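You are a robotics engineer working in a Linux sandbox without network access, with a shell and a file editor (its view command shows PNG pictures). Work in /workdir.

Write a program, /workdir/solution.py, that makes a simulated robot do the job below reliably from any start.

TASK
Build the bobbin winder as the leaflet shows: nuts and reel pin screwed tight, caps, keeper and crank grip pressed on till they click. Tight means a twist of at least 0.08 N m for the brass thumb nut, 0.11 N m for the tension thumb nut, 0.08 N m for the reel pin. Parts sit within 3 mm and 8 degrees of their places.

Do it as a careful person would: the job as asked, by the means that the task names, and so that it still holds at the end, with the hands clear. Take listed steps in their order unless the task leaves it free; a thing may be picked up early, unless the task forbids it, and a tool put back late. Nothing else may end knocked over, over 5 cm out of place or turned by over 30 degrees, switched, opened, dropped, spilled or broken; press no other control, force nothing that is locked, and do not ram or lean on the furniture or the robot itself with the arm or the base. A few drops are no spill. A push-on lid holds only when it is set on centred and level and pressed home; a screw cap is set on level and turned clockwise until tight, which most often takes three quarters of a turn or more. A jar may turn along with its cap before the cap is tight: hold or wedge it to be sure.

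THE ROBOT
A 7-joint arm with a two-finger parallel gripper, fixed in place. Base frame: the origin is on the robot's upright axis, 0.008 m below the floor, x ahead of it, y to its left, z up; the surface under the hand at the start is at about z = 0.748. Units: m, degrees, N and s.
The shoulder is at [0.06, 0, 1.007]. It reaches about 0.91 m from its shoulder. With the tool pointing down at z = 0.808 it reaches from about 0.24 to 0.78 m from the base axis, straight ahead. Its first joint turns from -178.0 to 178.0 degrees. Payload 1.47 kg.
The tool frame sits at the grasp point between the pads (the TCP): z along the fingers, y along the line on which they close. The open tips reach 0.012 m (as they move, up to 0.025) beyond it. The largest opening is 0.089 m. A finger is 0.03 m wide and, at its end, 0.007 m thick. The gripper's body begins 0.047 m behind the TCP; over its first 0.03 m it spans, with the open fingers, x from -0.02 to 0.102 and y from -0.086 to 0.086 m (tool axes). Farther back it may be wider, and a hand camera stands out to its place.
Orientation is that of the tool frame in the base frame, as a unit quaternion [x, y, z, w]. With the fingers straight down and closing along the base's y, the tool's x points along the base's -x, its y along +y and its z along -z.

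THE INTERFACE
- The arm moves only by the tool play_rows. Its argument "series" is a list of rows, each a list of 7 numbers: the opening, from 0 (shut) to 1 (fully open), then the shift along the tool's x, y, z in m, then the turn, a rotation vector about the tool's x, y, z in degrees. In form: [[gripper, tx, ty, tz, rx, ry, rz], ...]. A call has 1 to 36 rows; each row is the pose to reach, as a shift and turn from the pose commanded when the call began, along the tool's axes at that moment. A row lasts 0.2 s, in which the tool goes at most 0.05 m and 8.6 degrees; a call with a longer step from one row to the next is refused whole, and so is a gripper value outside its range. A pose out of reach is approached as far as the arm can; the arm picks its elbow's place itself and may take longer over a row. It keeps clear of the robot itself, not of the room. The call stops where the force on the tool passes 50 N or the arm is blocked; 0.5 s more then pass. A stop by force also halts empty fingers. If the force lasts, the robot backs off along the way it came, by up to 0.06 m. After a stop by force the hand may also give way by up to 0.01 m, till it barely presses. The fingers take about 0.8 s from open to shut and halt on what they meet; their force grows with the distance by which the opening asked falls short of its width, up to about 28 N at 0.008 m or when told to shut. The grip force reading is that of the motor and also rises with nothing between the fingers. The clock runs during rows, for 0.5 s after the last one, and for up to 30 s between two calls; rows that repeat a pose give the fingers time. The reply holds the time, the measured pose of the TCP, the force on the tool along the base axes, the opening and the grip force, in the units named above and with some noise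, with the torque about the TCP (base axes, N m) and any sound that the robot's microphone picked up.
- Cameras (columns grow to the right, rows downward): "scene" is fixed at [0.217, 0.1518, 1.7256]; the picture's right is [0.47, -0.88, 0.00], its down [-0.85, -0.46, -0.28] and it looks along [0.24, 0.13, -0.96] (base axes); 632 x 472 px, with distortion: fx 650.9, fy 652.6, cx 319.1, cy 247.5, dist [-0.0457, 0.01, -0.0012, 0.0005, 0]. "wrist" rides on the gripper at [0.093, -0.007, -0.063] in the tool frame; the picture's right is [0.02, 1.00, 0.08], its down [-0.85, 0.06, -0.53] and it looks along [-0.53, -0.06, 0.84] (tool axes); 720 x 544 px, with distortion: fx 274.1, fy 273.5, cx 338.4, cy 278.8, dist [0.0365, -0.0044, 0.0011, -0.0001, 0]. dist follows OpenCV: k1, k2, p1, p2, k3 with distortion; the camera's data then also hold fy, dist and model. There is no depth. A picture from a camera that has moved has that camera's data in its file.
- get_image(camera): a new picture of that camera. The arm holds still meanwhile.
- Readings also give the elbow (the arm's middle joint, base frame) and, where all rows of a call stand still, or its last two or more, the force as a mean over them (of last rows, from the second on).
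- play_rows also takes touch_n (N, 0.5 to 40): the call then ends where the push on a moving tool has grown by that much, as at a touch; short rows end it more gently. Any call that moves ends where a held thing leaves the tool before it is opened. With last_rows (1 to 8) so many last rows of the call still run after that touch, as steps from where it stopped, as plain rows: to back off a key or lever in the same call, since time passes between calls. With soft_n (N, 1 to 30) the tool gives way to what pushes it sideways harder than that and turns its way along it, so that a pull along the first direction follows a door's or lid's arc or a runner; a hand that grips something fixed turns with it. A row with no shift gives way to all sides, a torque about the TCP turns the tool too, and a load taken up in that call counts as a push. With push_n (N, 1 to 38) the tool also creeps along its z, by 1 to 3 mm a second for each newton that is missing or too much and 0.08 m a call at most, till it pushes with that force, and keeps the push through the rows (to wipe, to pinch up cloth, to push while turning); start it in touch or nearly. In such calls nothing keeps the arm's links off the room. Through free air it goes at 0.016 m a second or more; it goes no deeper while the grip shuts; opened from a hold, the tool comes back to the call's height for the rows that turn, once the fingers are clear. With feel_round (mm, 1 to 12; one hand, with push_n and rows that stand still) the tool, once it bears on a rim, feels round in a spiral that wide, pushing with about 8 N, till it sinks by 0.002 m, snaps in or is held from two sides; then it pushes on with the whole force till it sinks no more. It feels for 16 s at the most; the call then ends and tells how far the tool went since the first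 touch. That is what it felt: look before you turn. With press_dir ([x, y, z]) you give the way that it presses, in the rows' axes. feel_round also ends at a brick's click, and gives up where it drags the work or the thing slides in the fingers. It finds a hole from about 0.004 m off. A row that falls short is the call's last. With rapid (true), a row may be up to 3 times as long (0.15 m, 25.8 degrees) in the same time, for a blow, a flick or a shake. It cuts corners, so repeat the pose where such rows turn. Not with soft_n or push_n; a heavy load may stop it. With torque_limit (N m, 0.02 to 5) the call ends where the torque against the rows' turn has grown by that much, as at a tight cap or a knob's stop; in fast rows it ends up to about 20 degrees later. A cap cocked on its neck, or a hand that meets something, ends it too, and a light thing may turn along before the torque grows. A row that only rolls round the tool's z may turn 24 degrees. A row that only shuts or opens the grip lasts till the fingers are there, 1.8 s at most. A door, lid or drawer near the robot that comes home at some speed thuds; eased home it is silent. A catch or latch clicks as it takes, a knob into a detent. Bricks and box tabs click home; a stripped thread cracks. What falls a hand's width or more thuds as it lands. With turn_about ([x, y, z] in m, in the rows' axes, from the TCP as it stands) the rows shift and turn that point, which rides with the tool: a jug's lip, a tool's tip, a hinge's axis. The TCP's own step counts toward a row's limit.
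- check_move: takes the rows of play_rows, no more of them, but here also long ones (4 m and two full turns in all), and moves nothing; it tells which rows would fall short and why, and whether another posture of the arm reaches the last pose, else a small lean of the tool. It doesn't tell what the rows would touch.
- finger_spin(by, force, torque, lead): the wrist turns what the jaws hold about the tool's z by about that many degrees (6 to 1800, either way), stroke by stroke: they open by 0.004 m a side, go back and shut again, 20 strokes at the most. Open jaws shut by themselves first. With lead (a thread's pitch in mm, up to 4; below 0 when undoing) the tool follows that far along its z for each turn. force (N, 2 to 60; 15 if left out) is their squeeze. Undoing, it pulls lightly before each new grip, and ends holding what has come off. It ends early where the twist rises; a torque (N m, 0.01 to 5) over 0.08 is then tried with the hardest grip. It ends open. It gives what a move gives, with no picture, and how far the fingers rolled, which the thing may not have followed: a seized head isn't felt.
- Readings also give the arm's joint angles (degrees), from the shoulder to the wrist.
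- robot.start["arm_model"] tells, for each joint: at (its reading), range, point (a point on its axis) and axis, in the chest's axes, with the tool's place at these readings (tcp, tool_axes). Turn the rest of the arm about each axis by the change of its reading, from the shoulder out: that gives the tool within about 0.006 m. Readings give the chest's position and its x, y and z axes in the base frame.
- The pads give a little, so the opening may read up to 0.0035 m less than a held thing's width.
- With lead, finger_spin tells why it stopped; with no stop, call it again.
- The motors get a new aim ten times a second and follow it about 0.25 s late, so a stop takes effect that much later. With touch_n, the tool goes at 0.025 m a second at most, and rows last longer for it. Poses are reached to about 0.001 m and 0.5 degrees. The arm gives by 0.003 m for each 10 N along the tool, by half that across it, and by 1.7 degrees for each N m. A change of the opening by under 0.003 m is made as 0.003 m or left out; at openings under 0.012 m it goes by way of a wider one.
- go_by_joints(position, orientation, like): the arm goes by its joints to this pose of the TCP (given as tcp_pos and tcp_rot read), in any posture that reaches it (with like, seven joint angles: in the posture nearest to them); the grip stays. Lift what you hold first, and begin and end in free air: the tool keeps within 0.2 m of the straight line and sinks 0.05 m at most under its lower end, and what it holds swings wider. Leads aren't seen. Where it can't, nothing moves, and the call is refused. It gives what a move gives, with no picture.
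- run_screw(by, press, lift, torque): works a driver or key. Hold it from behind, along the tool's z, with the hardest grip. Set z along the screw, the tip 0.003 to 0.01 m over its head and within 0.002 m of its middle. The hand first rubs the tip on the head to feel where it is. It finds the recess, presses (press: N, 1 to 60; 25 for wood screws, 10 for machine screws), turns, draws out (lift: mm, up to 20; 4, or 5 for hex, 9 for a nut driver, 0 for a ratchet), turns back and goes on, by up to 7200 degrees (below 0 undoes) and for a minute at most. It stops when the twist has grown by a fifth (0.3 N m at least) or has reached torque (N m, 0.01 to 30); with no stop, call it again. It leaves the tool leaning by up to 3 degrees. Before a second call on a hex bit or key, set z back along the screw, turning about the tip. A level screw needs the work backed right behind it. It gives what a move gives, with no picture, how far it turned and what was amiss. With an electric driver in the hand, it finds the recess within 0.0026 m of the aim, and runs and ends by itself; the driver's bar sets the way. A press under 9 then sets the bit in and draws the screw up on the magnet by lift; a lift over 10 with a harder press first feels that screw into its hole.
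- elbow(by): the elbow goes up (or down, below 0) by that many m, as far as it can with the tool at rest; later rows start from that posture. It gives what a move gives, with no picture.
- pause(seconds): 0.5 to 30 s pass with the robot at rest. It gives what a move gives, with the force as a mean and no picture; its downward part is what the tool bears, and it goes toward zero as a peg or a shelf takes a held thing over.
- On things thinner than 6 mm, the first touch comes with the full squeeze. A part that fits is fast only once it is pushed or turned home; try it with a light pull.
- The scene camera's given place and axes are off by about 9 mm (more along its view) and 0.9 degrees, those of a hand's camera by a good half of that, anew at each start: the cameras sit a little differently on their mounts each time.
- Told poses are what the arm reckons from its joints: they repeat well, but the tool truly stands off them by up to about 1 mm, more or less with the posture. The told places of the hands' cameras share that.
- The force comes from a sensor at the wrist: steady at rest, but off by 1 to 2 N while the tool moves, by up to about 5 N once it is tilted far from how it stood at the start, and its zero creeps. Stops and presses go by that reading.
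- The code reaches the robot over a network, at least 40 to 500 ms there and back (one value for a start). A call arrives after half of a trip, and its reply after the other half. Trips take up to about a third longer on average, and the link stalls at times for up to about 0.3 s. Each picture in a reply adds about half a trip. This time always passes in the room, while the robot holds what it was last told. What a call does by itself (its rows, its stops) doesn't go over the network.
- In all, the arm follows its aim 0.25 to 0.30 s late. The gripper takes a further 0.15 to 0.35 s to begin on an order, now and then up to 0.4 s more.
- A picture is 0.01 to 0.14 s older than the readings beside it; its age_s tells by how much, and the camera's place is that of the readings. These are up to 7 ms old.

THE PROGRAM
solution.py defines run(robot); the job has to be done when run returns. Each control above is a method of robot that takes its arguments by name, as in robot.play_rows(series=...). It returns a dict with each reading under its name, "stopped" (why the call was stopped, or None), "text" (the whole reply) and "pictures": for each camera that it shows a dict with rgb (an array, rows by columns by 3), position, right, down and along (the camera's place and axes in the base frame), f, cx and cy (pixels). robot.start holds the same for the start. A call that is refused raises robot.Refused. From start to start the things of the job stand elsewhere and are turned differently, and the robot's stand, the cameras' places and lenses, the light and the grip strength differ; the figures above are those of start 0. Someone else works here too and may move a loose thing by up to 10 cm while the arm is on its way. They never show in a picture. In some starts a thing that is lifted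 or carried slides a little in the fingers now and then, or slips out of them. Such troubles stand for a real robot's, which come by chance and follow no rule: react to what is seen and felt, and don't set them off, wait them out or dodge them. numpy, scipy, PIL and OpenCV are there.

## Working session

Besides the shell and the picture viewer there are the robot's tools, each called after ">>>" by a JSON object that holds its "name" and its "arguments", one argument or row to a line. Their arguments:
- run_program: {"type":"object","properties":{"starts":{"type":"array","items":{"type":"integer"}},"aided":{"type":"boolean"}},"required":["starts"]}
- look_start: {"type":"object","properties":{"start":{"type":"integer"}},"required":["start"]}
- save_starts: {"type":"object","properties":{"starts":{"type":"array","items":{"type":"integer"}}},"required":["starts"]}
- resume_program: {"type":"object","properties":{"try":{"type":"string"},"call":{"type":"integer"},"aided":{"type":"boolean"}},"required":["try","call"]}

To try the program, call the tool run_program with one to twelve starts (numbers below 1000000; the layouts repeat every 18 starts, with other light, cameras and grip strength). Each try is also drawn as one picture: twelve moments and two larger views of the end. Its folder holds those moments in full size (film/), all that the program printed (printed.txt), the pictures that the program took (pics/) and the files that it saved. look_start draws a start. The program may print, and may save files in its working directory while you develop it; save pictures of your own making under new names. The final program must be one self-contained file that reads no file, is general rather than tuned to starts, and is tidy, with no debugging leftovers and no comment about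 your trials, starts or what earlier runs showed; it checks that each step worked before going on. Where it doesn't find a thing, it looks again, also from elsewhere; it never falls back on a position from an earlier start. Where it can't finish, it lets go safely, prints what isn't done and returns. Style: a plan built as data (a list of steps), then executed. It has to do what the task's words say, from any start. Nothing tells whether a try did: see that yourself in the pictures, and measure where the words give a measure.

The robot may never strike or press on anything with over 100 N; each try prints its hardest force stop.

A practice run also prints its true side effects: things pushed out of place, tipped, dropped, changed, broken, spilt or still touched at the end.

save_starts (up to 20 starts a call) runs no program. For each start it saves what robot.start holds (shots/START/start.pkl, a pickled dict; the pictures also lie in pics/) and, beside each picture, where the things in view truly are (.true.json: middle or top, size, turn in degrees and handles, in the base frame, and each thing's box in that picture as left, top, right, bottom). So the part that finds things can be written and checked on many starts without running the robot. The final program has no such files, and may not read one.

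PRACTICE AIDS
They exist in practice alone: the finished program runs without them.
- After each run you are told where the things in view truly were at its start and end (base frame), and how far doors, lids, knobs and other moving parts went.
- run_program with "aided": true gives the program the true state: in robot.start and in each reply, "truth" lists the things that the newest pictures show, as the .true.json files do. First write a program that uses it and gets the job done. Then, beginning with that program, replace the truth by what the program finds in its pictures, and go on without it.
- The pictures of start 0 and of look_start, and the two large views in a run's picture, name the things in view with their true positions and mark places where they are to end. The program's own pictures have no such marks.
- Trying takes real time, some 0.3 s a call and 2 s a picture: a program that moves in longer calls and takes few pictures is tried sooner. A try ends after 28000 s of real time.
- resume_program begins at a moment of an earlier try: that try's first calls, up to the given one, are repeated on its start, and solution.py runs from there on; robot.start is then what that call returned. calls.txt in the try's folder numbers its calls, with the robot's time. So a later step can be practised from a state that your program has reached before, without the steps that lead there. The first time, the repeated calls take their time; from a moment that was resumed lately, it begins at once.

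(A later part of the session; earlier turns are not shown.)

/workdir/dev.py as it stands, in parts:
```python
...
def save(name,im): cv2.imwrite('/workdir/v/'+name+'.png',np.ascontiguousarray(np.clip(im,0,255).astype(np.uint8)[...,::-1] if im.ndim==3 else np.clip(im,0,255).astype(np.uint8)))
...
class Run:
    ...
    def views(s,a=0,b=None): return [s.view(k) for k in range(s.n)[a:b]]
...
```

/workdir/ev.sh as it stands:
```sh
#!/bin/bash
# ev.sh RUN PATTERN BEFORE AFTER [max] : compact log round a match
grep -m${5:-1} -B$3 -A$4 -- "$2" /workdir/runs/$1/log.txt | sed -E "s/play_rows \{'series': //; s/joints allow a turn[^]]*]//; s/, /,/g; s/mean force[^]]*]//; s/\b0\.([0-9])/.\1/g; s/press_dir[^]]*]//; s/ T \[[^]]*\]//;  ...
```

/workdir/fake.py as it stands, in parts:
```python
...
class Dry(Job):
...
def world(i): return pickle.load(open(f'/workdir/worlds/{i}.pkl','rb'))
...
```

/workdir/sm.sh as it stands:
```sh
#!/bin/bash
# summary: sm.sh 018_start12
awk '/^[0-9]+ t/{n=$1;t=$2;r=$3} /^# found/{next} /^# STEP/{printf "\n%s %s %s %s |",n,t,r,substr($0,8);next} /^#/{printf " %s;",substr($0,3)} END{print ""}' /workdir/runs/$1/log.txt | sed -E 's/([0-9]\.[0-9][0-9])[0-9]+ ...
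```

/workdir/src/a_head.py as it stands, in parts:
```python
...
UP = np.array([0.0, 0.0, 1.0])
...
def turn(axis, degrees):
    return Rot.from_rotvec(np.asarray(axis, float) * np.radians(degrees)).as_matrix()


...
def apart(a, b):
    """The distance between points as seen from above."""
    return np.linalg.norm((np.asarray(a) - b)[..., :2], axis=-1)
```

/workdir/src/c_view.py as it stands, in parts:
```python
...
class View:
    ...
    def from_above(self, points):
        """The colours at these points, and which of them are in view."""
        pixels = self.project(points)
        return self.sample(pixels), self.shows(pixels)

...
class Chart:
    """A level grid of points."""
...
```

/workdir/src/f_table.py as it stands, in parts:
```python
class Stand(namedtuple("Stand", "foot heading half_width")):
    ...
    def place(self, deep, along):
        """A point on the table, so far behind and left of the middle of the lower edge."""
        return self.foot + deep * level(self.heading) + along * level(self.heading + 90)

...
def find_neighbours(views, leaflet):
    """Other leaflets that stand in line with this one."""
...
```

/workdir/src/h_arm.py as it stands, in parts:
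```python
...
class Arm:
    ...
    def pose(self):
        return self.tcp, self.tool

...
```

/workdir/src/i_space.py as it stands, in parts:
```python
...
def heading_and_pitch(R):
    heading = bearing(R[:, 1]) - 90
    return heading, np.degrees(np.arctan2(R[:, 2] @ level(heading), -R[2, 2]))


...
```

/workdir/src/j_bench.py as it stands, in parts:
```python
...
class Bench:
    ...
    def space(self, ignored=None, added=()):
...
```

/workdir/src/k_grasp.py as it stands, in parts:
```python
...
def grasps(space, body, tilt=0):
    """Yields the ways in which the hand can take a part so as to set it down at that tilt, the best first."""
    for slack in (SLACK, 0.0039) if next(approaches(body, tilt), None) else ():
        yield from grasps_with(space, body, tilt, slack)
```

```bash
cd /workdir && cat src/g_find.py; sed -n 1,247p src/d_shape.py
```

```text
# Bounds on hue (degrees), saturation, and brightness against the paper's: nothing fits outside the outer two of four.
ANY = (-999, -998, 998, 999)
FINISHES = {
    "white": (ANY, (-1, 0, 0.16, 0.32), (0.35, 0.65, 8, 9)),
    "steel": (ANY, (-1, 0, 0.14, 0.30), (0.25, 0.42, 8, 9)),
    "grey": (ANY, (-1, 0, 0.20, 0.45), ANY),
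    "black": (ANY, (-1, 0, 0.24, 0.42), (-1, 0, 0.45, 0.70)),
    "bore": (ANY, ANY, (-1, 0, 0.35, 0.75)),
    "brass": ((29, 37, 48, 56), (0.45, 0.62, 8, 9), ANY),
    "orange": ((0, 6, 16, 22), (0.40, 0.55, 8, 9), ANY),
    "red": ((-18, -10, 8, 16), (0.40, 0.55, 8, 9), ANY),
    "green": ((125, 142, 165, 180), (0.10, 0.25, 8, 9), ANY),
    "blue": ((195, 205, 225, 238), (0.30, 0.50, 8, 9), ANY),
    "purple": ((240, 255, 290, 310), (0.05, 0.18, 8, 9), ANY),
    "timber": ((8, 18, 45, 55), (0.15, 0.28, 8, 9), ANY),
    "wood": ((14, 21, 35, 42), (0.26, 0.37, 0.64, 0.76), (0.18, 0.32, 8, 9)),
    "solid wood": ((14, 21, 35, 42), (0.20, 0.32, 0.64, 0.76), (0.15, 0.28, 8, 9)),
}
# The outline by which a part is spotted, as (radius, height, finish): when upright, and when it lies on its side.
OUTLINES = {
    "spacer collar": ((7, 7.9, "white"), (6, 4, "white")),
    "spindle pulley": ((8.9, 11.8, "brass"), (7.5, 6, "brass")),
    "idler wheel": ((18, 8, "orange"), (18, 5, "orange")),
    "hand wheel": ((29.4, 10, "green"), (29.4, 5, "green")),
    "idler cap": ((6.8, 11, "red"), (6.5, 6, "red")),
    "brass thumb nut": ((8.9, 10.7, "brass"), (7, 5.4, "brass")),
    "crank grip": ((6.8, 24, "wood"), (7, 12.8, "wood")),
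    "bobbin": ((10.2, 11.7, "steel"), (7, 5.8, "purple")),
    "bobbin keeper": ((6.3, 12, "white"), (6.5, 6.5, "white")),
    "tension disc": ((12, 1.5, "steel"), (12, 1.5, "steel")),
    "tension spring": ((6.3, 11.8, "steel"), (6, 5.9, "steel")),
    "tension thumb nut": ((10.95, 11, "black"), (8, 5.5, "black")),
    "reel pin": ((7.9, 16.4, "steel"), (3, 46.4, "steel")),
    "felt washer": ((13.9, 3.9, "red"), (13.9, 2, "red")),
    "thread reel": ((16, 46.8, "white"), (15, 23.4, "purple")),
    "reel cap": ((9.8, 11, "blue"), (8, 6, "blue")),
    "pin holder": ((9.3, 7.5, "wood"), (8, 4, "wood")),
}
# The lengths of the parts that look like rods when they lie.
RODS = {"crank grip": (25.7,), "reel pin": (60,), "thread reel": (46.8,)}
SMOOTH_CAPS = ("idler cap", "bobbin keeper", "reel cap")
CAPS = SMOOTH_CAPS + ("crank grip",)
EITHER_WAY_UP = ("spacer collar", "brass thumb nut", "bobbin", "tension disc", "tension spring", "tension thumb nut",
                 "felt washer", "thread reel")
BOARD = 5.5
HOLDERS = {"tension disc": (13.0,), "felt washer": (13.0,), "reel pin": ()}
Sighting = namedtuple("Sighting", "score body")


def in_hsv(colours):
    hsv = cv2.cvtColor(np.reshape(colours, (-1, 1, 3)).astype(np.float32), cv2.COLOR_RGB2HSV).reshape(np.shape(colours))
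    hsv[..., 0] = (hsv[..., 0] + 40) % 360 - 40
    return hsv


def likeness(hsv, finish):
    match = np.ones(hsv.shape[:-1], np.float32)
    for channel, bounds in enumerate(FINISHES[finish]):
        if bounds is not ANY:
            match *= np.interp(hsv[..., channel], bounds, (0, 1, 1, 0))
    return match


def best_views(views, point, count=4):
    fineness = np.array([view.fineness(point[None])[0] for view in views])
    return [views[k] for k in np.argsort(-fineness)[:count] if fineness[k] > 0.35 * fineness.max()]


def edge_agreement(view, points, tangents, shifts):
    """How well the picture's edges run along these, in their weakest quarters above all."""
    pixels, normals = view.across(points, tangents)
    x, y = normals.T
    xx, xy, yy = np.moveaxis(view.slopes(points + shifts[:, None]), -1, 0)
    along = ((x * x - y * y) * (xx - yy) + 4 * x * y * xy) / (xx + yy + 0.12)
    spread = np.linalg.svd(pixels - pixels.mean(0), full_matrices=False)[0]
    quarter = np.round(bearing(spread.T) / 90) % 4
    return np.exp(np.mean([np.log(np.maximum(along[:, quarter == k].mean(1), 0.03)) for k in set(quarter)], 0))


def colour_agreement(view, body, shifts):
    points, faces = body.faces(view.eye)
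    finishes = np.array(body.shape.finishes)[faces]
    if body.name == "reel pin" and body.tilt > 45:
        finishes = np.where(finishes == "chrome", "steel", "chrome")
    told = view.sees(points) & (finishes != "chrome")
    if not told.any():
        return np.zeros(len(shifts))
    hsv = in_hsv(view.sample(view.project(points[told] + shifts[:, None])) / view.white)
    hsv[:, ~np.isin(finishes[told], ("black", "bore")), 2] /= view.shade
    matches = [likeness(hsv[:, finishes[told] == finish], finish) for finish in set(finishes[told])]
    match = np.average([m.mean(1) for m in matches], 0, [np.sqrt(m.shape[1]) for m in matches])
    if body.name in SMOOTH_CAPS and body.axis @ unit(view.eye - body.middle) > 0.5:
        axes = body.seen_from(view.eye)[0]
        crown = body.foot + body.height * body.axis + 2 * MM * np.array([level(a) for a in range(0, 360, 45)]) @ axes.T
        rough = view.slopes(crown + shifts[:, None]) @ [1, 0, 1]
        match *= (0.4 / (rough + 0.4)).mean(1)
    return match


def agreement(views, body, shifts=np.zeros((1, 3))):
    """For each shift of a body, how well its edges and its colours agree with the pictures, from 0 to 1."""
    edge, colour, total = np.zeros(len(shifts)), np.zeros(len(shifts)), 1e-6
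    for view in views:
        points, tangents = body.edges(view.eye)
        seen = view.sees(points)
        if seen.sum() >= 8:
            weight = seen.mean() ** 2
            edge += weight * edge_agreement(view, points[seen], tangents[seen], shifts)
            colour += weight * colour_agreement(view, body, shifts)
            total += weight
    return edge * colour / total ** 2


class Plan:
    """A region as seen from straight above, blended from all views, in focus at any chosen height."""

    def __init__(self, views, middle, heading, half_sizes, allowed, ground):
        self.views, self.allowed, self.ground, self.layers = views, allowed, ground, {}
        self.coarse = Chart(middle, heading, half_sizes, 8 * MM)
        self.size = tuple(8 * n for n in self.coarse.shape[::-1])

    def point(self, index):
        return self.coarse.point((np.asarray(index) - 3.5) / 8)

    def gap_under(self, body):
        points = body.hull()
        return (points[:, 2] - self.ground(body.middle + 0.8 * (points - body.middle))).min()

    def relief(self, body):
        """From 0 to 1, how clearly the views differ on the ground that a body would hide in some of them."""
        views, points = best_views(self.views, body.middle), body.middle + lattice(*[np.arange(-24, 25, 1.5)] * 2, [0])
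        points[:, 2] = self.ground(points)
        seen = sum(view.sees(points) for view in views) == len(views)
        hidden = sum(body.hides(view.eye, points) for view in views)
        never, at_times = seen & (hidden == 0), seen & (hidden > 0) & (hidden < len(views))
        if not (np.any(never) and np.any(at_times)):
            return 0.3
        shades = np.log(np.array([view.from_above(points)[0] for view in views]) + 10)
        spread = np.linalg.norm(np.ptp(shades - shades[:, never].mean(1, keepdims=True), axis=0), axis=-1)
        return ramp(np.median(spread[at_times]) - 1.5 * np.median(spread[never]), 0.0, 0.2)

    def blend(self, height):
        points, colours, total = self.coarse.points + height * MM * UP, 0.0, 1e-9
        for view in self.views:
            weight = cv2.erode(view.fineness(points).astype(np.float32), np.ones((3, 3))) ** 4
            weight, pixels = (cv2.resize(m, self.size) for m in (weight, view.project(points).astype(np.float32)))
            colours = colours + weight[..., None] * cv2.remap(view.rgb, pixels, None, cv2.INTER_LINEAR)
            total = total + weight[..., None]
        return colours / total

    def layer(self, height):
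        """Colours, and the strength and direction of edges, at that height (mm)."""
        height = 2 * round(height / 2)
        if height not in self.layers:
            colours = self.blend(height)
            xx, xy, yy = np.moveaxis(slopes_of(colours), -1, 0)
            edges = np.stack([xx - yy, 2 * xy]) / (xx + yy + 0.06)
            self.layers[height] = in_hsv(colours / self.views[0].white).astype(np.float16), edges.astype(np.float16)
        return [stored.astype(np.float32) for stored in self.layers[height]]

    def discs(self, radius, height, finish):
        """How much each place looks like the middle of a disc of that radius (mm), height and finish."""
        hsv, edges = self.layer(height)
        y, x = np.indices((2 * int(radius) + 5,) * 2) - int(radius) - 2.0
        r, angle = np.hypot(x, y), np.arctan2(y, x)
        rim, face = ramp(np.abs(r - radius), 1.2, 0), 1.0 * (r < radius - 0.3) * (r > 0.72 * radius)
        roundness = sum(cv2.filter2D(edge, -1, rim * wave(2 * angle) / rim.sum()) for edge, wave in zip(edges, (np.cos, np.sin)))
        return np.maximum(roundness, 0) * cv2.filter2D(likeness(hsv, finish), -1, face / face.sum())

    def rods(self, radius, length, height, finish):
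        """How much each place looks like the middle of a lying rod of that size (mm), height and finish."""
        hsv, edges = self.layer(height)
        y, x = np.indices((int(length) // 2 * 2 + 11,) * 2) - int(length) // 2 - 5.0
        best = 0.0
        for angle in np.radians(np.arange(0, 180, 260 / length)):
            across, along = x * np.cos(angle) + y * np.sin(angle), y * np.cos(angle) - x * np.sin(angle)
            aligned = edges[0] * float(np.cos(2 * angle)) + edges[1] * float(np.sin(2 * angle))
            sides = [ramp(np.abs(sign * across - radius), 1.4, 0) * (np.abs(along) < 0.4 * length) for sign in (-1, 1)]
            ends = [-ramp(np.abs(sign * along - length / 2), 2.2, 0) * (np.abs(across) < 0.6 * radius) for sign in (-1, 1)]
            found = [np.maximum(cv2.filter2D(aligned, -1, line / np.abs(line).sum()), 0.02) for line in sides + ends]
            best = np.maximum(best, found[0] * found[1] * np.sqrt(found[2] * found[3]))
        return np.cbrt(best) * cv2.blur(likeness(hsv, finish), (int(1.5 * radius),) * 2)

    @cached_property
    def mat(self):
        """A mask of the blue mat, on which the parts of another job lie."""
        blue = (likeness(self.layer(2)[0], "blue") > 0.3).astype(np.uint8)
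        outlines = cv2.findContours(blue, cv2.RETR_EXTERNAL, cv2.CHAIN_APPROX_SIMPLE)[0]
        patches = [np.int32(cv2.boxPoints(cv2.minAreaRect(outline))) for outline in outlines if cv2.contourArea(outline) > 1500]
        return cv2.drawContours(0 * blue, patches, -1, 1, cv2.FILLED)

    def peaks(self, radius, heights, finish, length=0):
        """The places that look most like such a disc, or with a length such a rod, at any of the heights; the best first."""
        best = np.max([self.rods(radius, length, height, finish) if length else self.discs(radius, height, finish)
                       for height in heights], 0) * (1 - 0.7 * self.mat)
        spots = np.argwhere((best == cv2.dilate(best, np.ones((11, 11)))) & (best > 0.015))
        places = self.point(spots[np.argsort(-best[tuple(spots.T)])])
        return places[self.allowed(places)]


class Board(namedtuple("Board", "middle heading half_sizes")):
    def beyond(self, points):
        """How far points lie outside the board, as seen from above."""
        return (np.abs((points - self.middle) @ turn(UP, self.heading))[..., :2] - self.half_sizes).max(-1)


def find_boards(plan):
    """The two boards, told by their grain, which runs across the table's, and then by their edges."""
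    colours = plan.blend(BOARD)
    xx, _, yy = np.moveaxis(cv2.blur(slopes_of(cv2.GaussianBlur(colours, (0, 0), 1.2)), (7, 7)), -1, 0)
    grain = ((xx - yy) / (xx + yy + 1e-4) + 1) * likeness(in_hsv(colours / plan.views[0].white), "timber")
    image = np.dstack([np.sqrt(colours + 10), 0.6 * grain])
    fill, boards = cv2.blur(grain, (125, 290), borderType=cv2.BORDER_CONSTANT), []
    for _ in range(2):
        middle, fits = np.array(np.unravel_index(fill.argmax(), fill.shape)), []
        fill[:, max(middle[1] - 200, 0):middle[1] + 200] = -9
        offsets = np.moveaxis(np.mgrid[-190:191, -95:96], 0, -1)
        for yaw in np.arange(-12, 12.1, 0.5):
            index = (middle + offsets @ turn(UP, yaw)[:2, :2].T)[..., ::-1].astype(np.float32)
            patch = cv2.remap(image, index, None, cv2.INTER_LINEAR)
            sides, score = [], 0.0
            for profile, sizes in ((np.median(patch[:, 45:-45], 1), (260, 325)), (np.median(patch[65:-65], 0), (112, 145))):
                step = np.sqrt(np.linalg.norm(ndimage.gaussian_filter1d(profile, 1.2, axis=0, order=1), axis=1))
                onset = np.clip(15 * ndimage.gaussian_filter1d(profile[:, 3], 8, order=1), -0.4, 0.4)
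                pairs = np.tril(np.triu((step * onset)[:, None] - step * onset, sizes[0]), sizes[1])
                sides.append(np.array(np.unravel_index(pairs.argmax(), pairs.shape)) - len(step) // 2)
                score += pairs.max() / sizes[0]
            centre = plan.point(middle + turn(UP, yaw)[:2, :2] @ np.mean(sides, 1))
            fits.append((score, Board(centre, bearing(plan.coarse.axes[:, 0]) + yaw, np.ptp(sides, axis=1) * MM / 2)))
        boards.append(max(fits, key=lambda fit: fit[0])[1])
    return boards


def lattice(*stations):
    return np.array(list(itertools.product(*stations)), float) * MM


def slide(views, body, shifts):
    """The best of these shifts of a body."""
    rates = agreement(views, body, shifts)
    return Sighting(rates.max(), body.posed(body.middle + shifts[rates.argmax()]))


def settle(views, body, turning=0.0):
    """Fits a roughly placed body to the pictures and rates it."""
    views = best_views(views, body.middle)
    across = np.linalg.svd(body.axis[None])[2][1:]
    body = fit_body(views, body, np.eye(3) * MM, turning * across if turning else ())
    return Sighting(agreement(views, body)[0], body)


def signs_of_hole(views, cap):
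    """Above 0 if the pictures show a dark hole in a cap's foot, below 0 if they show none, and 0 if they don't show it."""
    total, weights = 0.0, 0.1
    for view in views:
        axes, eye = cap.seen_from(view.eye)
        weight = (ramp(unit(eye)[2], -0.2, -0.7) * view.fineness(cap.foot[None])[0]) ** 2
        spots = cap.foot + lattice(np.linspace(-1.5, 1.5, 5), np.linspace(-1, 1, 5), [0]) @ axes.T
        left, middle, right = (view.from_above(spots + side * MM * axes[:, 1])[0].sum(1) + 10 for side in (-4, 0, 4))
        total, weights = total + weight * (0.65 - (middle / np.minimum(left, right)).min()), weights + weight
    return total / weights


def signs_of_seam(views, grip):
    """How much the crank grip's wood changes its shade where its hole ends inside."""
    changes = [0.0]
    for view in best_views(views, grip.middle):
        arc = np.array([level(angle) for angle in range(-50, 51, 10)]) @ grip.seen_from(view.eye)[0].T * grip.radius
        below, above = (np.log(view.from_above(grip.at(height) + arc)[0] + 10) for height in (14.3, 17.7))
< truncated lines 272-305 >
...is), axis, scale)
                tries.append(slide(views, body, shifts @ turn(UP, yaw).T))
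        tries.sort(key=lambda sighting: -sighting.score)
        sightings += [settle(plan.views, body, 0.1 * (body.tilt < 179)) for _, body in tries[:4]]
    return [Sighting(score * (0.4 + 0.6 * ramp(abs(plan.gap_under(body)), 3.5 * MM, 2 * MM)), body) for score, body in sightings]


def share_out(sightings, wanted, least=0.15):
    """Gives each wanted name a place of its own, so that the sum of the scores is the highest."""
    places = []
    for sighting in sorted(sightings, key=lambda s: -s.score * np.sqrt(s.body.radius)):
        body = sighting.body
        place = next((p for p in places if apart(p[0].body.middle, body.middle) < 0.8 * (p[0].body.radius + body.radius)), None)
        if place:
            place.append(sighting)
        elif sighting.score > least:
            places.append([sighting])
    table = [[max((s for s in place if s.body.name == name), key=lambda s: s.score, default=Sighting(0.0, None))
              for place in places] for name in wanted]
    scores = np.array([[s.score for s in row] for row in table]).reshape(len(wanted), len(places))
    return [table[i][j] for i, j in zip(*linear_sum_assignment(scores ** 2, maximize=True)) if scores[i, j] > least]


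class Shape:
    """A turned part: its section as (radius, height, finish) in mm, from its underside outward, up and over the top."""

    def __init__(self, *section):
        self.corners = np.array([row[:2] for row in section], float)
        self.finishes = [row[2] for row in section[1:]]
        self.sides = np.diff(self.corners, axis=0)
        self.normals = unit(self.sides[:, ::-1] * [1, -1])
        self.radius, self.height = self.corners.max(0)

    @cached_property
    def hull(self):
        """Points all over the surface, about 3 mm apart."""
        rings = np.vstack([corner + np.outer(np.arange(0, 1, 3.5 / max(np.hypot(*side), 3.5)), side)
                           for corner, side in zip(self.corners, self.sides)])
        return np.array([r * level(a) + z * UP for r, z in rings for a in np.linspace(0, 360, int(2 * r) + 3)[1:]])

    def hits(self, starts, directions):
        """For each ray and each face, the distance at which it meets the face (infinite if it doesn't)."""
        p, v = starts[:, None], directions[:, None]
        outward, upward = self.normals.T
        gap = (self.normals * self.corners[:-1]).sum(1) - upward * p[..., 2]
        slope = upward * v[..., 2]
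        a = outward ** 2 * (v[..., :2] ** 2).sum(-1) - slope ** 2
        b = outward ** 2 * (p * v)[..., :2].sum(-1) + gap * slope
        c = outward ** 2 * (p[..., :2] ** 2).sum(-1) - gap ** 2
        root = np.sqrt(np.maximum(b * b - a * c, 0))
        t = np.stack([-b - root, -b + root]) / np.where(np.abs(a) < 1e-12, 1e-12, a)
        r = np.hypot(p[..., 0] + t * v[..., 0], p[..., 1] + t * v[..., 1]) - self.corners[:-1, 0]
        z = p[..., 2] + t * v[..., 2] - self.corners[:-1, 1]
        along = (r * self.sides[:, 0] + z * self.sides[:, 1]) / (self.sides ** 2).sum(1)
        met = (np.abs(r * outward + z * upward) < 1e-3) & (along >= 0) & (along <= 1) & (t > 0.3)
        return np.where(met, t, np.inf).min(0)

    def in_sight(self, points, eye):
        return np.isinf(self.hits(points, unit(eye - points))).all(1)

    def edges(self, eye):
        """Points and directions of the edges seen from an eye in the plane y = 0."""
        counts = np.clip(4 * self.corners[1:-1, 0], 8, 56).astype(int)
        k = np.repeat(np.arange(1, len(self.corners) - 1), counts)
        angle = np.concatenate([(np.arange(n) + 0.5) * 2 * np.pi / n for n in counts])
        r, z = self.corners[k].T
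        toward = np.column_stack([eye[0] * np.cos(angle) - r, eye[2] - z])
        before, after = (self.normals[k - 1] * toward).sum(1) > 0, (self.normals[k] * toward).sum(1) > 0
        finishes = np.array(self.finishes)
        sharp = ((self.normals[k - 1] * self.normals[k]).sum(1) < 0.6) | (finishes[k - 1] != finishes[k])
        drawn = (before != after) | (before & sharp)
        points = [np.column_stack([r * np.cos(angle), r * np.sin(angle), z])[drawn]]
        tangents = [np.column_stack([-np.sin(angle), np.cos(angle), 0 * z])[drawn]]
        for corner, side, (outward, upward) in zip(self.corners, self.sides, self.normals):
            cosine = (corner[0] - upward * (eye[2] - corner[1]) / max(outward, 0.1)) / max(eye[0], 1e-6)
            if outward > 0.9 and abs(cosine) < 1 and side[1] > 2.5:
                n = int(np.clip(side[1] * eye[0] / np.linalg.norm(eye) / 1.3, 1, 24))
                r, z = (corner + side * ((np.arange(n) + 0.5) / n)[:, None]).T
                for sine in np.sqrt(1 - cosine ** 2) * np.array([-1, 1]):
                    points.append(np.column_stack([r * cosine, r * sine, z]))
                    tangents.append(np.tile(unit([side[0] * cosine, side[0] * sine, side[1]]), (n, 1)))
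        points, tangents = np.vstack(points), np.vstack(tangents)
        seen = self.in_sight(points, eye)
        return points[seen], tangents[seen]

    def faces(self, eye):
        """Points spread evenly over what is seen from the eye, and the face that each lies on."""
        middle = np.array([0, 0, self.height / 2])
        toward = unit(eye - middle)
        rise = np.array([-toward[2], 0, toward[0]])
        half = self.radius * abs(toward[2]) + self.height / 2 * toward[0]
        pitch = np.sqrt(half * self.radius) / 6
        a, b = np.meshgrid(np.arange(pitch / 2 - half, half, pitch), np.arange(pitch / 2 - self.radius, self.radius, pitch))
        rays = unit(middle + np.outer(a, rise) + np.outer(b, [0, 1, 0]) - eye)
        distances = self.hits(np.tile(eye, (len(rays), 1)), rays)
        met = np.isfinite(distances).any(1)
        return eye + rays[met] * distances[met].min(1)[:, None], distances[met].argmin(1)


def ring(bore, radius, height, finish):
    return Shape((bore, 2), (bore, 0, "bore"), (radius, 0, finish), (radius, height, finish), (bore, height, finish),
                 (bore, 2, "bore"))


def cap(bore, radius, height, chamfer, finish):
    return Shape((0, 7), (bore, 7, "bore"), (bore, 0, "bore"), (radius, 0, finish), (radius, height - 1.1 * chamfer, finish),
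                 (radius - chamfer, height, finish), (0, height, finish))


def post(radius, height):
    return Shape((0, 0), (radius, 0, "grey"), (radius, height - 1.7, "grey"), (radius - 0.9, height, "grey"), (0, height, "grey"))


SHAPES = {
    "spacer collar": ring(3.15, 7, 7.9, "white"),
    "spindle pulley": Shape((0, 9), (3.1, 9, "bore"), (3.1, 0, "bore"), (8.9, 0, "brass"), (8.9, 11.8, "brass"),
                            (2.75, 11.8, "brass"), (2.75, 30.3, "chrome"), (1.9, 32, "steel"), (0, 32, "steel")),
    "idler wheel": Shape((3.1, 2), (3.1, 0, "bore"), (13, 0, "steel"), (17, 0, "orange"), (18, 1.8, "orange"),
                         (18, 8.1, "orange"), (17, 9.9, "orange"), (13, 9.9, "orange"), (7, 9.9, "steel"),
                         (7, 14, "steel"), (3.1, 14, "steel"), (3.1, 2, "bore")),
    "hand wheel": Shape((3.1, 2), (3.1, 0, "bore"), (31.9, 0, "chrome"), (31.9, 8.7, "chrome"), (30.7, 10, "steel"),
                        (29.4, 10, "steel"), (9, 10, "green"), (9, 19.6, "chrome"), (3.1, 19.6, "steel"), (3.1, 2, "bore")),
    "idler cap": cap(3, 7, 12, 1.5, "red"),
    "brass thumb nut": ring(3, 8.9, 10.7, "brass"),
    "crank grip": Shape((0, 16), (2.6, 16, "bore"), (2.6, 0, "bore"), (7, 0, "wood"), (7, 16, "wood"),
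                        (7, 23.6, "solid wood"), (5.2, 25.7, "solid wood"), (0, 25.7, "solid wood")),
    "bobbin": Shape((3, 2), (3, 0, "bore"), (10.2, 0, "steel"), (10.2, 0.8, "steel"), (8.6, 0.8, "steel"),
                    (8.6, 10.9, "purple"), (10.2, 10.9, "steel"), (10.2, 11.7, "steel"), (3, 11.7, "steel"), (3, 2, "bore")),
    "bobbin keeper": cap(2.8, 6.5, 13, 1.3, "white"),
    "tension disc": Shape((3.2, 1), (3.2, 0, "chrome"), (6, 0, "steel"), (12, 1.4, "steel"), (6, 3, "steel"),
                          (3.2, 3, "steel"), (3.2, 1, "chrome")),
    "tension spring": ring(4.8, 6.3, 11.8, "steel"),
    "tension thumb nut": ring(3.1, 10.95, 11, "black"),
    "reel pin": Shape((0, 0), (2.9, 0, "steel"), (2.9, 6.5, "steel"), (7.9, 6.5, "steel"), (7.9, 16.4, "chrome"),
                      (3, 16.4, "steel"), (3, 74.7, "chrome"), (2.1, 76.4, "steel"), (0, 76.4, "steel")),
    "felt washer": Shape((3.1, 2), (3.1, 0, "chrome"), (13.9, 0, "red"), (13.9, 3.9, "red"), (3.1, 3.9, "red"),
                         (3.1, 2, "chrome")),
    "thread reel": Shape((3.4, 2), (3.4, 0, "bore"), (16, 0, "white"), (16, 2.5, "white"), (15, 2.5, "white"),
                         (15, 44.4, "purple"), (16, 44.4, "white"), (16, 46.8, "white"), (3.4, 46.8, "white"),
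                         (3.4, 2, "bore")),
    "reel cap": cap(3, 10, 12, 1.3, "blue"),
    "pin holder": ring(3.3, 9.3, 7.5, "wood"),
    "wheel post": post(3, 37),
    "idler post": post(3, 30.3),
    "spindle post": post(3, 16.8),
    "tension post": Shape((0, 0), (8, 0, "black"), (8, 7.7, "black"), (2.9, 7.7, "black"), (2.9, 33.6, "steel"),
                          (1.9, 35.5, "steel"), (0, 35.5, "steel")),
    "reel boss": ring(3.1, 9, 7.5, "black"),
    "crank pin": post(2.4, 15.9),
}
# Where each part is held: its radius there, and the heights between which the pads should cover it.
# The reel pin is held by its shaft if it has fallen over.
BANDS = {"spacer collar": (7, 1.8, 7.9), "spindle pulley": (8.9, 2.5, 11.8), "idler wheel": (18, 1.8, 8.1),
         "hand wheel": (31.9, 1.8, 8.7), "idler cap": (7, 2.5, 10.4), "brass thumb nut": (8.9, 2.2, 10.7),
         "crank grip": (7, 6, 23.6), "bobbin": (10.2, 1.6, 11.7), "bobbin keeper": (6.5, 2.5, 11.5),
         "tension disc": (12, -1.2, 2.5), "tension spring": (6.3, 2, 11.8), "tension thumb nut": (10.95, 2, 11),
         "reel pin": (7.9, 8.0, 16.4), "felt washer": (13.9, -1, 3.9), "thread reel": (16, 20, 46.8),
         "reel cap": (10, 2.5, 10.5), "shaft": (3, 52, 74)}


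class Body(namedtuple("Body", "name foot axis scale by_shaft", defaults=[False])):
    """A part at a place: the middle of its underside and the direction of its top."""

    @property
    def band(self):
        return BANDS["shaft" if self.by_shaft else self.name]

    @property
    def shape(self):
        return SHAPES[self.name]

    @property
    def radius(self):
        return self.shape.radius * MM * self.scale

    @property
    def height(self):
        return self.shape.height * MM * self.scale

    @property
    def middle(self):
        return self.foot + self.axis * self.height / 2

    @property
    def tilt(self):
        return np.degrees(np.arccos(np.clip(self.axis[2], -1, 1)))

    def posed(self, middle, axis=None):
        axis = self.axis if axis is None else unit(axis)
        return self._replace(foot=middle - axis * self.height / 2, axis=axis)

    def flipped(self):
        return self.posed(self.middle, -self.axis)

    def at(self, height):
        """The point on the axis at that nominal height."""
        return self.foot + self.axis * height * MM * self.scale

    def moved(self, p, R):
        return self._replace(foot=p + R @ self.foot, axis=R @ self.axis)

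    def within(self, p, R):
        return self._replace(foot=(self.foot - p) @ R, axis=self.axis @ R)

    def hull(self):
        return self.foot + MM * self.scale * self.shape.hull @ self.seen_from(self.foot + [1, 2, 3])[0].T

    def seen_from(self, eye):
        """The part's axes, turned toward the eye, and the eye in them in nominal mm."""
        side = unit(np.cross(self.axis, eye - self.foot + [1e-7, 2e-7, 0]))
        axes = np.column_stack([np.cross(side, self.axis), side, self.axis])
        return axes, (eye - self.foot) @ axes / (MM * self.scale)

    def hides(self, eye, points):
        axes, local_eye = self.seen_from(eye)
        local = np.reshape(points - self.foot, (-1, 3)) @ axes / (MM * self.scale)
        return ~self.shape.in_sight(local, local_eye).reshape(np.shape(points)[:-1])

    def edges(self, eye):
        axes, local_eye = self.seen_from(eye)
        points, tangents = self.shape.edges(local_eye)
        return self.foot + MM * self.scale * points @ axes.T, tangents @ axes.T

    def faces(self, eye):
        axes, local_eye = self.seen_from(eye)
        points, faces = self.shape.faces(local_eye)
        return self.foot + MM * self.scale * points @ axes.T, faces


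def trace_edges(view, body, reach):
    """The body's edge points that are in view, the directions across them, and how far off and how strong the edges are."""
    points, tangents = body.edges(view.eye)
    pixels, normals = view.across(points, tangents)
    shown = view.sees(points, 4)
    points, pixels, normals = points[shown], pixels[shown], normals[shown]
    offsets = np.arange(-reach - 1.5, reach + 1.51, 0.5)
    colours = np.sqrt(view.sample(pixels[:, None] + normals[:, None] * offsets[:, None]) + 10)
    slope = np.linalg.norm(colours[:, 4:] + colours[:, 3:-1] - colours[:, 1:-3] - colours[:, :-4], axis=2) / 3
    offsets = offsets[2:-2]
    crest = slope >= ndimage.maximum_filter1d(slope, 3, axis=1)
    chosen = (slope * crest * np.exp(-(offsets / reach) ** 2)).argmax(1)
    shift, strength = peaks_along(slope * (np.abs(np.arange(len(offsets)) - chosen[:, None]) <= 1), offsets)
    return points, normals, shift, strength


def fit_body(views, body, shifts, turns=(), reaches=(3, 2, 1.5)):
    """Shifts a body along, and turns it about, the given vectors till its edges lie on those in the pictures.

    A vector's length tells how far off the body may be that way."""
    shifts, turns = np.reshape(shifts, (-1, 3)), np.reshape(turns, (-1, 3))
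    total = np.zeros(len(shifts) + len(turns))
    for reach in reaches:
        rows, misses, weights = [np.zeros((0, len(total)))], [[]], [[]]
        for view in views:
            points, normals, miss, strength = trace_edges(view, body, reach)
            moves = np.concatenate([shifts[:, None] + 0 * points, np.cross(turns[:, None], points - body.middle)])
            rows.append(((view.project(points + 0.01 * moves) - view.project(points)) * normals).sum(-1).T / 0.01)
            misses.append(miss)
            weights.append(np.clip(strength / 0.8, 0, 1) ** 2)
        rows, misses, weights = np.vstack(rows), np.concatenate(misses), np.concatenate(weights)
        change = np.zeros(len(total))
        for _ in range(5):
            weighted = rows.T * weights / (1 + ((misses - rows @ change) / (0.35 * reach)) ** 2)
            change = np.linalg.solve(weighted @ rows + 2 * np.eye(len(total)), weighted @ misses - 2 * total)
        total += change
        body = body.posed(body.middle + change[:len(shifts)] @ shifts,
                          Rot.from_rotvec(change[len(shifts):] @ turns).apply(body.axis))
    return body
```

```bash
cd /workdir && cat dev.py fake.py | cut -c1-260; ./sm.sh 023_start73 | cut -c1-900; ./sm.sh 023_start85 | tail -2 | cut -c1-900
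```

```text
import glob,pickle,json,sys,time,os
for _f in sorted(glob.glob('/workdir/src/*.py')): exec(compile(open(_f).read(),_f,'exec'))
np.set_printoptions(precision=2,suppress=True,linewidth=200)
def load(run):
    d=pickle.load(open(run+'/shots.pkl','rb'))
    vs=[View(s['pic'],np.array(s['o']['tcp_pos']),Rot.from_quat(s['o']['tcp_rot']).as_matrix(),s['o']['gripper_width']) for s in d['shots'] if s['cam']=='wrist']
    return vs,d
def save(name,im): cv2.imwrite('/workdir/v/'+name+'.png',np.ascontiguousarray(np.clip(im,0,255).astype(np.uint8)[...,::-1] if im.ndim==3 else np.clip(im,0,255).astype(np.uint8)))
def grid(ims,cols):
    ims=list(ims)
    while len(ims)%cols: ims.append(ims[0]*0)
    return np.vstack([np.hstack(ims[i:i+cols]) for i in range(0,len(ims),cols)])
def survey(i): return load(glob.glob(f'/workdir/runs/00[56]_start{i}')[0])
def cal(i):
    d=pickle.load(open(glob.glob(f'/workdir/runs/00[56]_start{i}')[0]+'/shots.pkl','rb')); b,m=pickle.load(open('/workdir/cal.pkl','rb'))[i]
    vs=[View(s['pic'],np.array(s['o']['tcp_pos']),Rot.from_quat(s['o']['tcp_rot']).as_matrix(),s['o']['gripper_width'],m) for s in d['shots']]
    return vs,d,Base(*b)
def crop(v,body,size=220,draw=True,pad=1.25,gamma=.8,others=()):
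    """upright virtual close-up of a body"""
    m=body.middle; f=unit(m-v.eye); r=unit(np.cross(f,UP+1e-3*v.axes[:,1])); d=np.cross(f,r); h=np.hypot(body.radius,body.height/2)*pad+.002
    a=(np.arange(size)+.5)/size*2-1; P=m+h*(a[None,:,None]*r+a[:,None,None]*d)
    im=cv2.remap(v.rgb,v.project(P).astype(np.float32),None,cv2.INTER_CUBIC); im=(255*(im/255.)**gamma).astype(np.uint8)
    if draw:
        for b,col in zip([body,*others],[(0,255,0),(255,0,255),(0,255,255),(255,255,0)]*3):
            p,_=b.edges(v.eye); p=p[v.shows(v.project(p))]; q=p-v.eye; q=v.eye+q*((m-v.eye)@f/(q@f))[:,None]-m
            for x,y in zip(q@r,q@d): cv2.circle(im,(int((x/h+1)*size/2),int((y/h+1)*size/2)),1,col,-1)
    return im
def label(im,t,y=12):
    im=np.ascontiguousarray(im); cv2.putText(im,str(t),(2,y),0,.4,(0,0,0),3); cv2.putText(im,str(t),(2,y),0,.4,(255,255,0),1); return im
def nearest(vs,p,n):
    return sorted([v for v in vs if v.shows(v.project(p[None]),25)[0]],key=lambda v:np.linalg.norm(v.eye-p))[:n]
def truth_bodies(d,b):
    out=[]
    for name,ts in d['truth'].items():
        if name not in SHAPES: continue
        for t in ts:
            c=np.array(t['centre']); c[2]+=b.table-d['truth']['winder base'][0]['foot_top_z'][0]
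            if any(o.name==name and np.linalg.norm((o.middle-c)[:2])<.006 for o,_ in out): continue
            B=Body(name,c,UP,b.scale)
            B=B._replace(foot=c-UP*t['size'][2]/2) if name=='hand wheel' else B.posed(c)
            out.append((B,t))
    return out
def scene(i):
    vs,d,b=cal(i); vs=vs[1:18]; L=pickle.load(open('/workdir/leaf.pkl','rb')); lf=Stand(*L[i]); w=paper_colour(vs,lf)
    st=[lf]+find_neighbours(vs,lf)
    for v in vs: v.white,v.screens=w,st
    return vs,d,b,st
WANT=['spacer collar']*2+['tension disc']+list(OUTLINES)
def rundir(n,start=''): return sorted(glob.glob(f'/workdir/runs/{n:03d}_start{start}'+('*' if start=='' else '')))[0]
class Run:
    def __init__(s,n,start=''):
        s.d=d=pickle.load(open(rundir(n,start)+'/shots.pkl','rb')); s.base=Base(*d['base']); s.stands=[Stand(*t) for t in d['stands']]
        s.loose=[Body(*t) for t in d['loose']]; s.fitted=[Body(*t) for t in d['fitted']]; s.n=len(d['shots'])
    def view(s,k):
        t=s.d['shots'][k]; pic=dict(t['pic']); pic['rgb']=cv2.imdecode(pic['rgb'],1)
        v=View(pic,np.array(t['o']['tcp_pos']),Rot.from_quat(t['o']['tcp_rot']).as_matrix(),t['o']['gripper_width'],s.d['mount']); v.white,v.screens=s.d['white'],s.stands; return v
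    def views(s,a=0,b=None): return [s.view(k) for k in range(s.n)[a:b]]
Bench.on_table=lambda b,d,a:b.stands[0].place(d,a)
"""planning-only harness: python3 fake.py LAYOUT..."""
from dev import *
START=pickle.load(open('/workdir/shots/0/start.pkl','rb'))
class Fake:
    class Refused(Exception): pass
    def __init__(s,verbose=False): s.start=START; s.chain=Chain(START); s.p=np.array(START['tcp_pos']); s.R=Rot.from_quat(START['tcp_rot']).as_matrix(); s.w=FULL_WIDTH; s.rows=0; s.verbose=verbose
    def reply(s):
        q,_=s.chain.inverse(s.p,s.R)
        return dict(tcp_pos=s.p,tcp_rot=Rot.from_matrix(s.R).as_quat(),ft_force=[0,0,0],wrist_torque=[0,0,0],gripper_width=s.w,**{'joint angles':q[0]})
    def play_rows(s,series,**k):
        r=np.array(series[-1]); s.rows+=len(series)+4; s.p=s.p+s.R@r[1:4]; s.R=s.R@Rot.from_rotvec(r[4:],degrees=True).as_matrix(); s.w=r[0]*FULL_WIDTH; return s.reply()
    def elbow(s,by): return s.reply()
    def say(s,*a):
        if s.verbose: print('   #',*a)
class Dry(Job):
    def __init__(s,w,verbose=False):
        Job.__init__(s,Fake(verbose)); b=s.bench; s.notes=[]
        b.base=Base(*w['base']); b.stands=[Stand(*t) for t in w['stands']]; b.boards=[Board(*t) for t in w['boards']]; b.loose=[Body(*t) for t in w['loose']]
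        b.look=lambda: None; b.crank_heading=lambda views,wheel: w.get('crank',40.)
        b.built=list(w.get('built',[])); b.pedestals=list(w.get('pedestals',[]))
        r=s.arm.robot; r.p=b.on_table(-.2,0)+HIGH*UP; r.R=facing(b.stands[0].heading+60); s.arm.note(r.reply())
    def locate(s,name):
        bodies=[b for b in s.bench.loose if b.name==name]
        if not bodies: raise Trouble('lost')
        return min(bodies,key=lambda body: body.tilt + apart(body.foot, s.bench.base.top))
    def check_hold(s): pass
    def shift_on_table(s,body): return np.zeros(3)
    def grips(s,body): s.arm.grip(grip_width(body)); return True
    def take(s,body,grasp):
        p=heading_and_pitch(grasp.pose[1])[1]
        if abs(p)>1 or body.tilt: s.notes.append('%s t%.0f p%.0f'%(body.name.split()[-1],body.tilt,p))
        Job.take(s,body,grasp)
    def set_down(s,pose,body): Job.set_down(s,pose,body); s.bench.loose.append(body); s.bench.missing.remove(body.name); s.notes.append('>%.0f'%body.tilt)
    def dry(s,step):
        h=s.fetch(step); pose=s.pose_on_post(step,s.hold,h); R=pose[1]
        s.travel(s.bench.space(),(s.target(step,step.entry+14).foot-R@s.hold.foot,R)); s.arm.move(*pose)
        s.let_go_on_post(step); s.bench.built.append((step.part,s.local(step,step.seat)))
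        if step.part=='hand wheel': s.bench.built.append(("crank pin", POSTS["wheel post"] + CRANK_THROW * level(0) + 17.7 * UP))
def test(w,tag):
    j=Dry(w); t=time.time(); bad=0
    for step in STEPS:
        try: j.dry(step)
        except Trouble as e:
            import traceback; bad+=1
            j.notes.append('**FAIL %s: %s @%s'%(step.part,e,'/'.join(f.name for f in traceback.extract_tb(e.__traceback__)[2:-1]))); j.hold=None
            r=j.arm.robot; b=j.bench; r.p=b.on_table(-.2,0)+HIGH*UP; r.R=facing(b.stands[0].heading+60); j.arm.note(r.reply())
    print(tag,'%.0fs'%(time.time()-t),j.arm.robot.rows,' '.join(j.notes),flush=True); return bad
def world(i): return pickle.load(open(f'/workdir/worlds/{i}.pkl','rb'))
if __name__=='__main__':
    for i in sys.argv[1:]: test(world(int(i)),i)

54 t127 r212 spacer collar | TROUBLE the arm stopped short (out of reach); take [0. 0. 26.91] [-70. 0.]; seen .58 [.75 -.46]; inhand [0 0]; caught 27.64; left -.41; onpost .77 .0;
88 t192 r275 spacer collar | take [0. 0. 26.91] [-120. 0.]; seen .45 [-.48 -.35]; inhand [0 0]; left -.61; onpost .65 .0;
102 t214 r294 spacer collar | TROUBLE the spacer collar was not found; TROUBLE the spacer collar was not found; TROUBLE the spacer collar was not found; TROUBLE the spacer collar was not found; TROUBLE the spacer collar was not found; TROUBLE the spacer collar was not found;
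634 t1438 r2325 felt washer | take [0. 0. 23.82] [-170. 0.]; seen .55 [-.24 .02]; inhand [0 0]; left .68; onpost .99 1.0;
648 t1464 r2356 thread reel | TROUBLE the hand can't get at the thread reel; TROUBLE the hand can't get at the thread reel; TROUBLE the hand can't get at the thread reel; TROUBLE the hand can't get at the thread reel; TROUBLE the hand can't get at the thread reel; TROUBLE the hand can't get at the thread reel;
```

```bash
cd /workdir && grep '^# found' runs/023_start73/log.txt | cut -c1-80; head -5 runs/023_start73/printed.txt | cut -c1-200; W=260 ./ev.sh 023_start73 'TROUBLE the arm' 5 8
```

```text
# found spacer collar [361.2  294.27 743.28] tilt 0
# found spacer collar [483.75 121.35 743.28] tilt 0
# found spacer collar [251.53 285.73 743.28] tilt 0
# found spindle pulley [350.34 247.67 755.61] tilt 0
# found hand wheel [433.84 396.92 754.89] tilt 0
# found idler wheel [274.43 413.89 752.03] tilt 0
# found brass thumb nut [540.42 427.49 744.72] tilt 0
# found idler cap [492.87 596.47 745.38] tilt 0
# found crank grip [415.71 441.79 752.98] tilt 87
# found bobbin [595.11 231.33 745.23] tilt 0
# found bobbin keeper [582.56 -24.83 745.89] tilt 0
# found tension disc [632.15  68.67 754.07] tilt 0
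# found tension disc [581.77 117.8  754.07] tilt 0
# found tension spring [625.43 339.88 745.28] tilt 0
# found tension thumb nut [520.24  80.57 750.49] tilt 0
# found reel pin [710.63 249.36 783.94] tilt 0
# found felt washer [714.91 154.09 754.53] tilt 0
# found thread reel [652.59 294.11 763.18] tilt 0
# found reel cap [510.97 147.63 745.38] tilt 0
spacer collar: the arm stopped short (out of reach)
spacer collar: the spacer collar was not found
spacer collar: the spacer collar was not found
spacer collar: the spacer collar was not found
spacer collar: the spacer collar was not found
# STEP spacer collar
56 t133 2} [.6498,.2687,.7965] h-75 p0 F [-.3,.1,2.7] w .0328 27.6 
57 t134 elbow {by: .2} [.6499,.2691,.7966] h-75 p-0 F [.3,.8,2.7] w .0328 27.2 out of reach,approached as far as the arm can: row 1
58 t138 15} [.4893,.1239,.8031] h-110 p-1 F [-3.1,1.5,26.8] w .0328 27.6 
59 t139 1} [.4842,.1151,.7848] h-110 p1 F [-.3,-6.5,21.3] w .0328 27.8 
# TROUBLE the arm stopped short (out of reach)
60 t140 2} [.485,.1146,.7848] h-110 p0 F [.0,.3,.1] w .0398 .0 heard: thud,thud,thud
61 t142 7} [.4788,.119,.8526] h-110 p1 F [-.2,.1,.0] w .0398 .1 
62 t143 1} [.4794,.1185,.8647] h-110 p1 F [-.1,.0,.0] w .0398 .0 
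63 t145 2} [.4789,.1183,.8647] h-110 p1 F [.0,.1,.0] w .0889 .1 
64 t147 5} [.4804,.1533,.8583] h-105 p0 F [.0,.2,.0] w .0889 .0 
65 PIC 25
66 t149 7} [.421,.092,.8598] h-105 p-0 F [.1,.4,-.2] w .0889 .1 
67 PIC 26
```

```bash
cd /workdir && cat > t40.py <<'E'
from dev import *
r=Run(23,73)
last={}
for k,s in enumerate(r.d['shots']):
    for t in s['truth'] or []:
        if t['name'] in('spacer collar','thread reel'):
            c=np.round(np.array(t['centre'])*1e3)
            key=(t['name'],*np.round(c/6))
            if key not in last: last[key]=1; print(k,s['n'],t['name'],c,np.round(np.array(t['size'])*1e3))
E
python3 t40.py
```

```text
0 2 spacer collar [252. 285. 743.] [14. 14.  8.]
0 2 spacer collar [362. 294. 743.] [14. 14.  8.]
0 2 spacer collar [484. 121. 743.] [14. 14.  8.]
0 2 thread reel [653. 294. 763.] [33. 33. 48.]
24 55 thread reel [632. 272. 763.] [33. 33. 48.]
25 65 spacer collar [-851. -791.   11.] [14. 14.  8.]
25 65 thread reel [484. 122. 763.] [33. 33. 48.]
30 81 spacer collar [553. 305. 810.] [14. 14.  8.]
31 89 spacer collar [553. 304. 757.] [14. 14.  8.]
33 98 spacer collar [514. 272. 803.] [14. 14.  8.]
34 103 spacer collar [513. 272. 757.] [14. 14.  8.]
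```

```bash
cd /workdir && grep -v '^# found' runs/023_start73/log.txt | sed -n 48,58p | cut -c1-330
```

```text
48 t105 r190 play_rows {'series': (22, [1.0, 0.221, 0.0437, 0.0566, 0.5171, -0.1034, 135.2831])} [0.4107, 0.458, 0.8019] h90 p0 F [0.0, 0.6, 0.3] T [-0.09, -0.01, 0.0] w 0.0889 0.0 joints allow a turn about the tool's z of: [60.0, -350.0]
49 PIC 21
50 t111 r194 play_rows {'series': (26, [1.0, 0.0321, -0.0056, -0.0006, -0.2336, 0.0307, -165.1619])} [0.4158, 0.4264, 0.8018] h-105 p0 F [0.0, 0.4, 0.0] T [-0.06, 0.0, -0.01] w 0.0889 0.0 joints allow a turn about the tool's z of: [230.0, -190.0]
51 PIC 22
52 t120 r208 play_rows {'series': (21, [1.0, -0.0501, 0.2378, -0.0538, 0.0731, 0.1267, 135.207])} [0.6329, 0.3158, 0.8556] h-240 p0 F [0.1, 0.1, 0.1] T [-0.02, 0.01, -0.01] w 0.0889 0.0 joints allow a turn about the tool's z of: [90.0, -290.0]
53 PIC 23
54 t127 r212 play_rows {'series': (28, [1.0, 0.0493, 0.0089, 0.0601, -0.1629, 0.335, -165.2568])} [0.6502, 0.2683, 0.7956] h-75 p0 F [-0.2, 0.1, 0.2] T [0.0, -0.02, -0.01] w 0.0889 0.0 joints allow a turn about the tool's z of: [270.0, -120.0]
55 PIC 24
# STEP spacer collar
56 t133 r224 play_rows {'series': (2, [0.2738, 0.0, 0.0, 0.0, 0.0, 0.0, 0.0])} [0.6498, 0.2687, 0.7965] h-75 p0 F [-0.3, 0.1, 2.7] T [-0.05, 0.0, -0.02] w 0.0328 27.6 mean force: [-0.34, 0.07, 1.11] joints allow a turn about the tool's z of: [270.0, -120.0]
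57 t134 r225 elbow {'by': 0.2} [0.6499, 0.2691, 0.7966] h-75 p-0 F [0.3, 0.8, 2.7] T [0.07, 0.03, -0.02] w 0.0328 27.2 out of reach, approached as far as the arm can: row 1
```

```bash
cd /workdir; cat > t41.py <<'E'
from fake import *
r=Run(23,85); w=r.d['states'][17]
for tag,w in (('run',w),('L13',world(13))):
    j=Dry(w); b=j.bench; lf=b.stands[0]
    loc=lambda p:np.round((p-lf.foot)@turn(UP,lf.heading)*1e3,1)
    print(tag,[(loc(s.foot),round(s.half_width*1e3),round(s.heading,1)) for s in b.stands])
    for x in b.loose:
        if x.name=='thread reel':
            print(loc(x.middle),x.tilt,apart(x.middle,0)); gs=list(itertools.islice(grasps(b.space(x),x),60)); print(len(gs),[np.round(heading_and_pitch(g.pose[1])).tolist() for g in gs[:8]])
            print([(y.name,loc(y.middle)) for y in b.loose if apart(y.middle,x.middle)<.09 and y is not x])
E
python3 t41.py; ls runs/023_start85/ | head -20
```

```text
run [(array([0., 0., 0.]), 213, np.float64(-0.9)), (array([ -20. , -574.5,    0. ]), 250, np.float64(-0.9))]
[  59.6 -282.1   24. ] 0.0 0.747816684504507
0 []
[]
L13 [(array([0., 0., 0.]), 208, np.float64(-0.9)), (array([  -2. , -617.5,    0. ]), 250, np.float64(-0.9))]
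[  59.3 -278.    23.9] 0.0 0.7486401127174719
60 [[40.0, 0.0], [20.0, 0.0], [40.0, 0.0], [50.0, 0.0], [-50.0, 0.0], [30.0, 0.0], [50.0, 0.0], [20.0, 0.0]]
[]
calls.txt
film
film.png
log.txt
pics
printed.txt
shots.pkl
solution.py
```

```bash
cd /workdir && cat > t42.py <<'E'
from dev import *
r=Run(23,85); lf=r.stands[0]
n0=r.d['states'][0]['n']; ks=[k for k,s in enumerate(r.d['shots']) if s['n']<=n0]
vs=r.views(0,21)
loc=lambda p:np.round((p-lf.foot)@turn(UP,lf.heading)*1e3,1)
ims=[]
for tag,views in(('calib',vs[:7]),('survey',vs[7:21])):
    for v in views: v.screens=[lf]
    print(tag,[loc(s.foot)+[0,250,0] for s in find_neighbours(views,lf)])
    chart=Chart(lf.place(0,-.38),lf.heading,(.12,.22),.001); L=[]
    for v in views:
        c,sh=v.from_above(chart.points); L.append(np.ma.masked_array(c,~np.repeat(sh[...,None],3,-1)))
    ims.append(np.ma.median(np.ma.stack(L),0).filled(0))
save('a',np.hstack(ims))
E
python3 t42.py; sed -n 1,137p src/c_view.py | grep -n "def \|class " 
```

```text
calib [array([   0. , -377.5,    0. ])]
survey [array([ -20. , -324.5,    0. ])]
3:def slopes_of(colours):
9:class View:
12:    def __init__(self, picture, tcp, tool, width, mount=np.zeros(6)):
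25:    def packed_slopes(self):
28:    def slopes(self, points):
31:    def correct(self, mount):
35:    def project(self, points):
49:    def rays(self, pixels):
55:    def on_level(self, pixels, z):
59:    def inside(self, pixels, border=2):
63:    def sample(self, pixels, image=None):
71:    def beside_fingers(self):
82:    def shows(self, pixels, border=2):
85:    def from_above(self, points):
90:    def sees(self, points, border=2):
96:    def past(self, bodies):
102:    def fineness(self, points):
108:    def across(self, points, tangents):
115:class Chart:
118:    def __init__(self, middle, heading, half_sizes, cell):
124:    def point(self, index):
127:    def index(self, point):
131:def peaks_along(strength, offsets):
```

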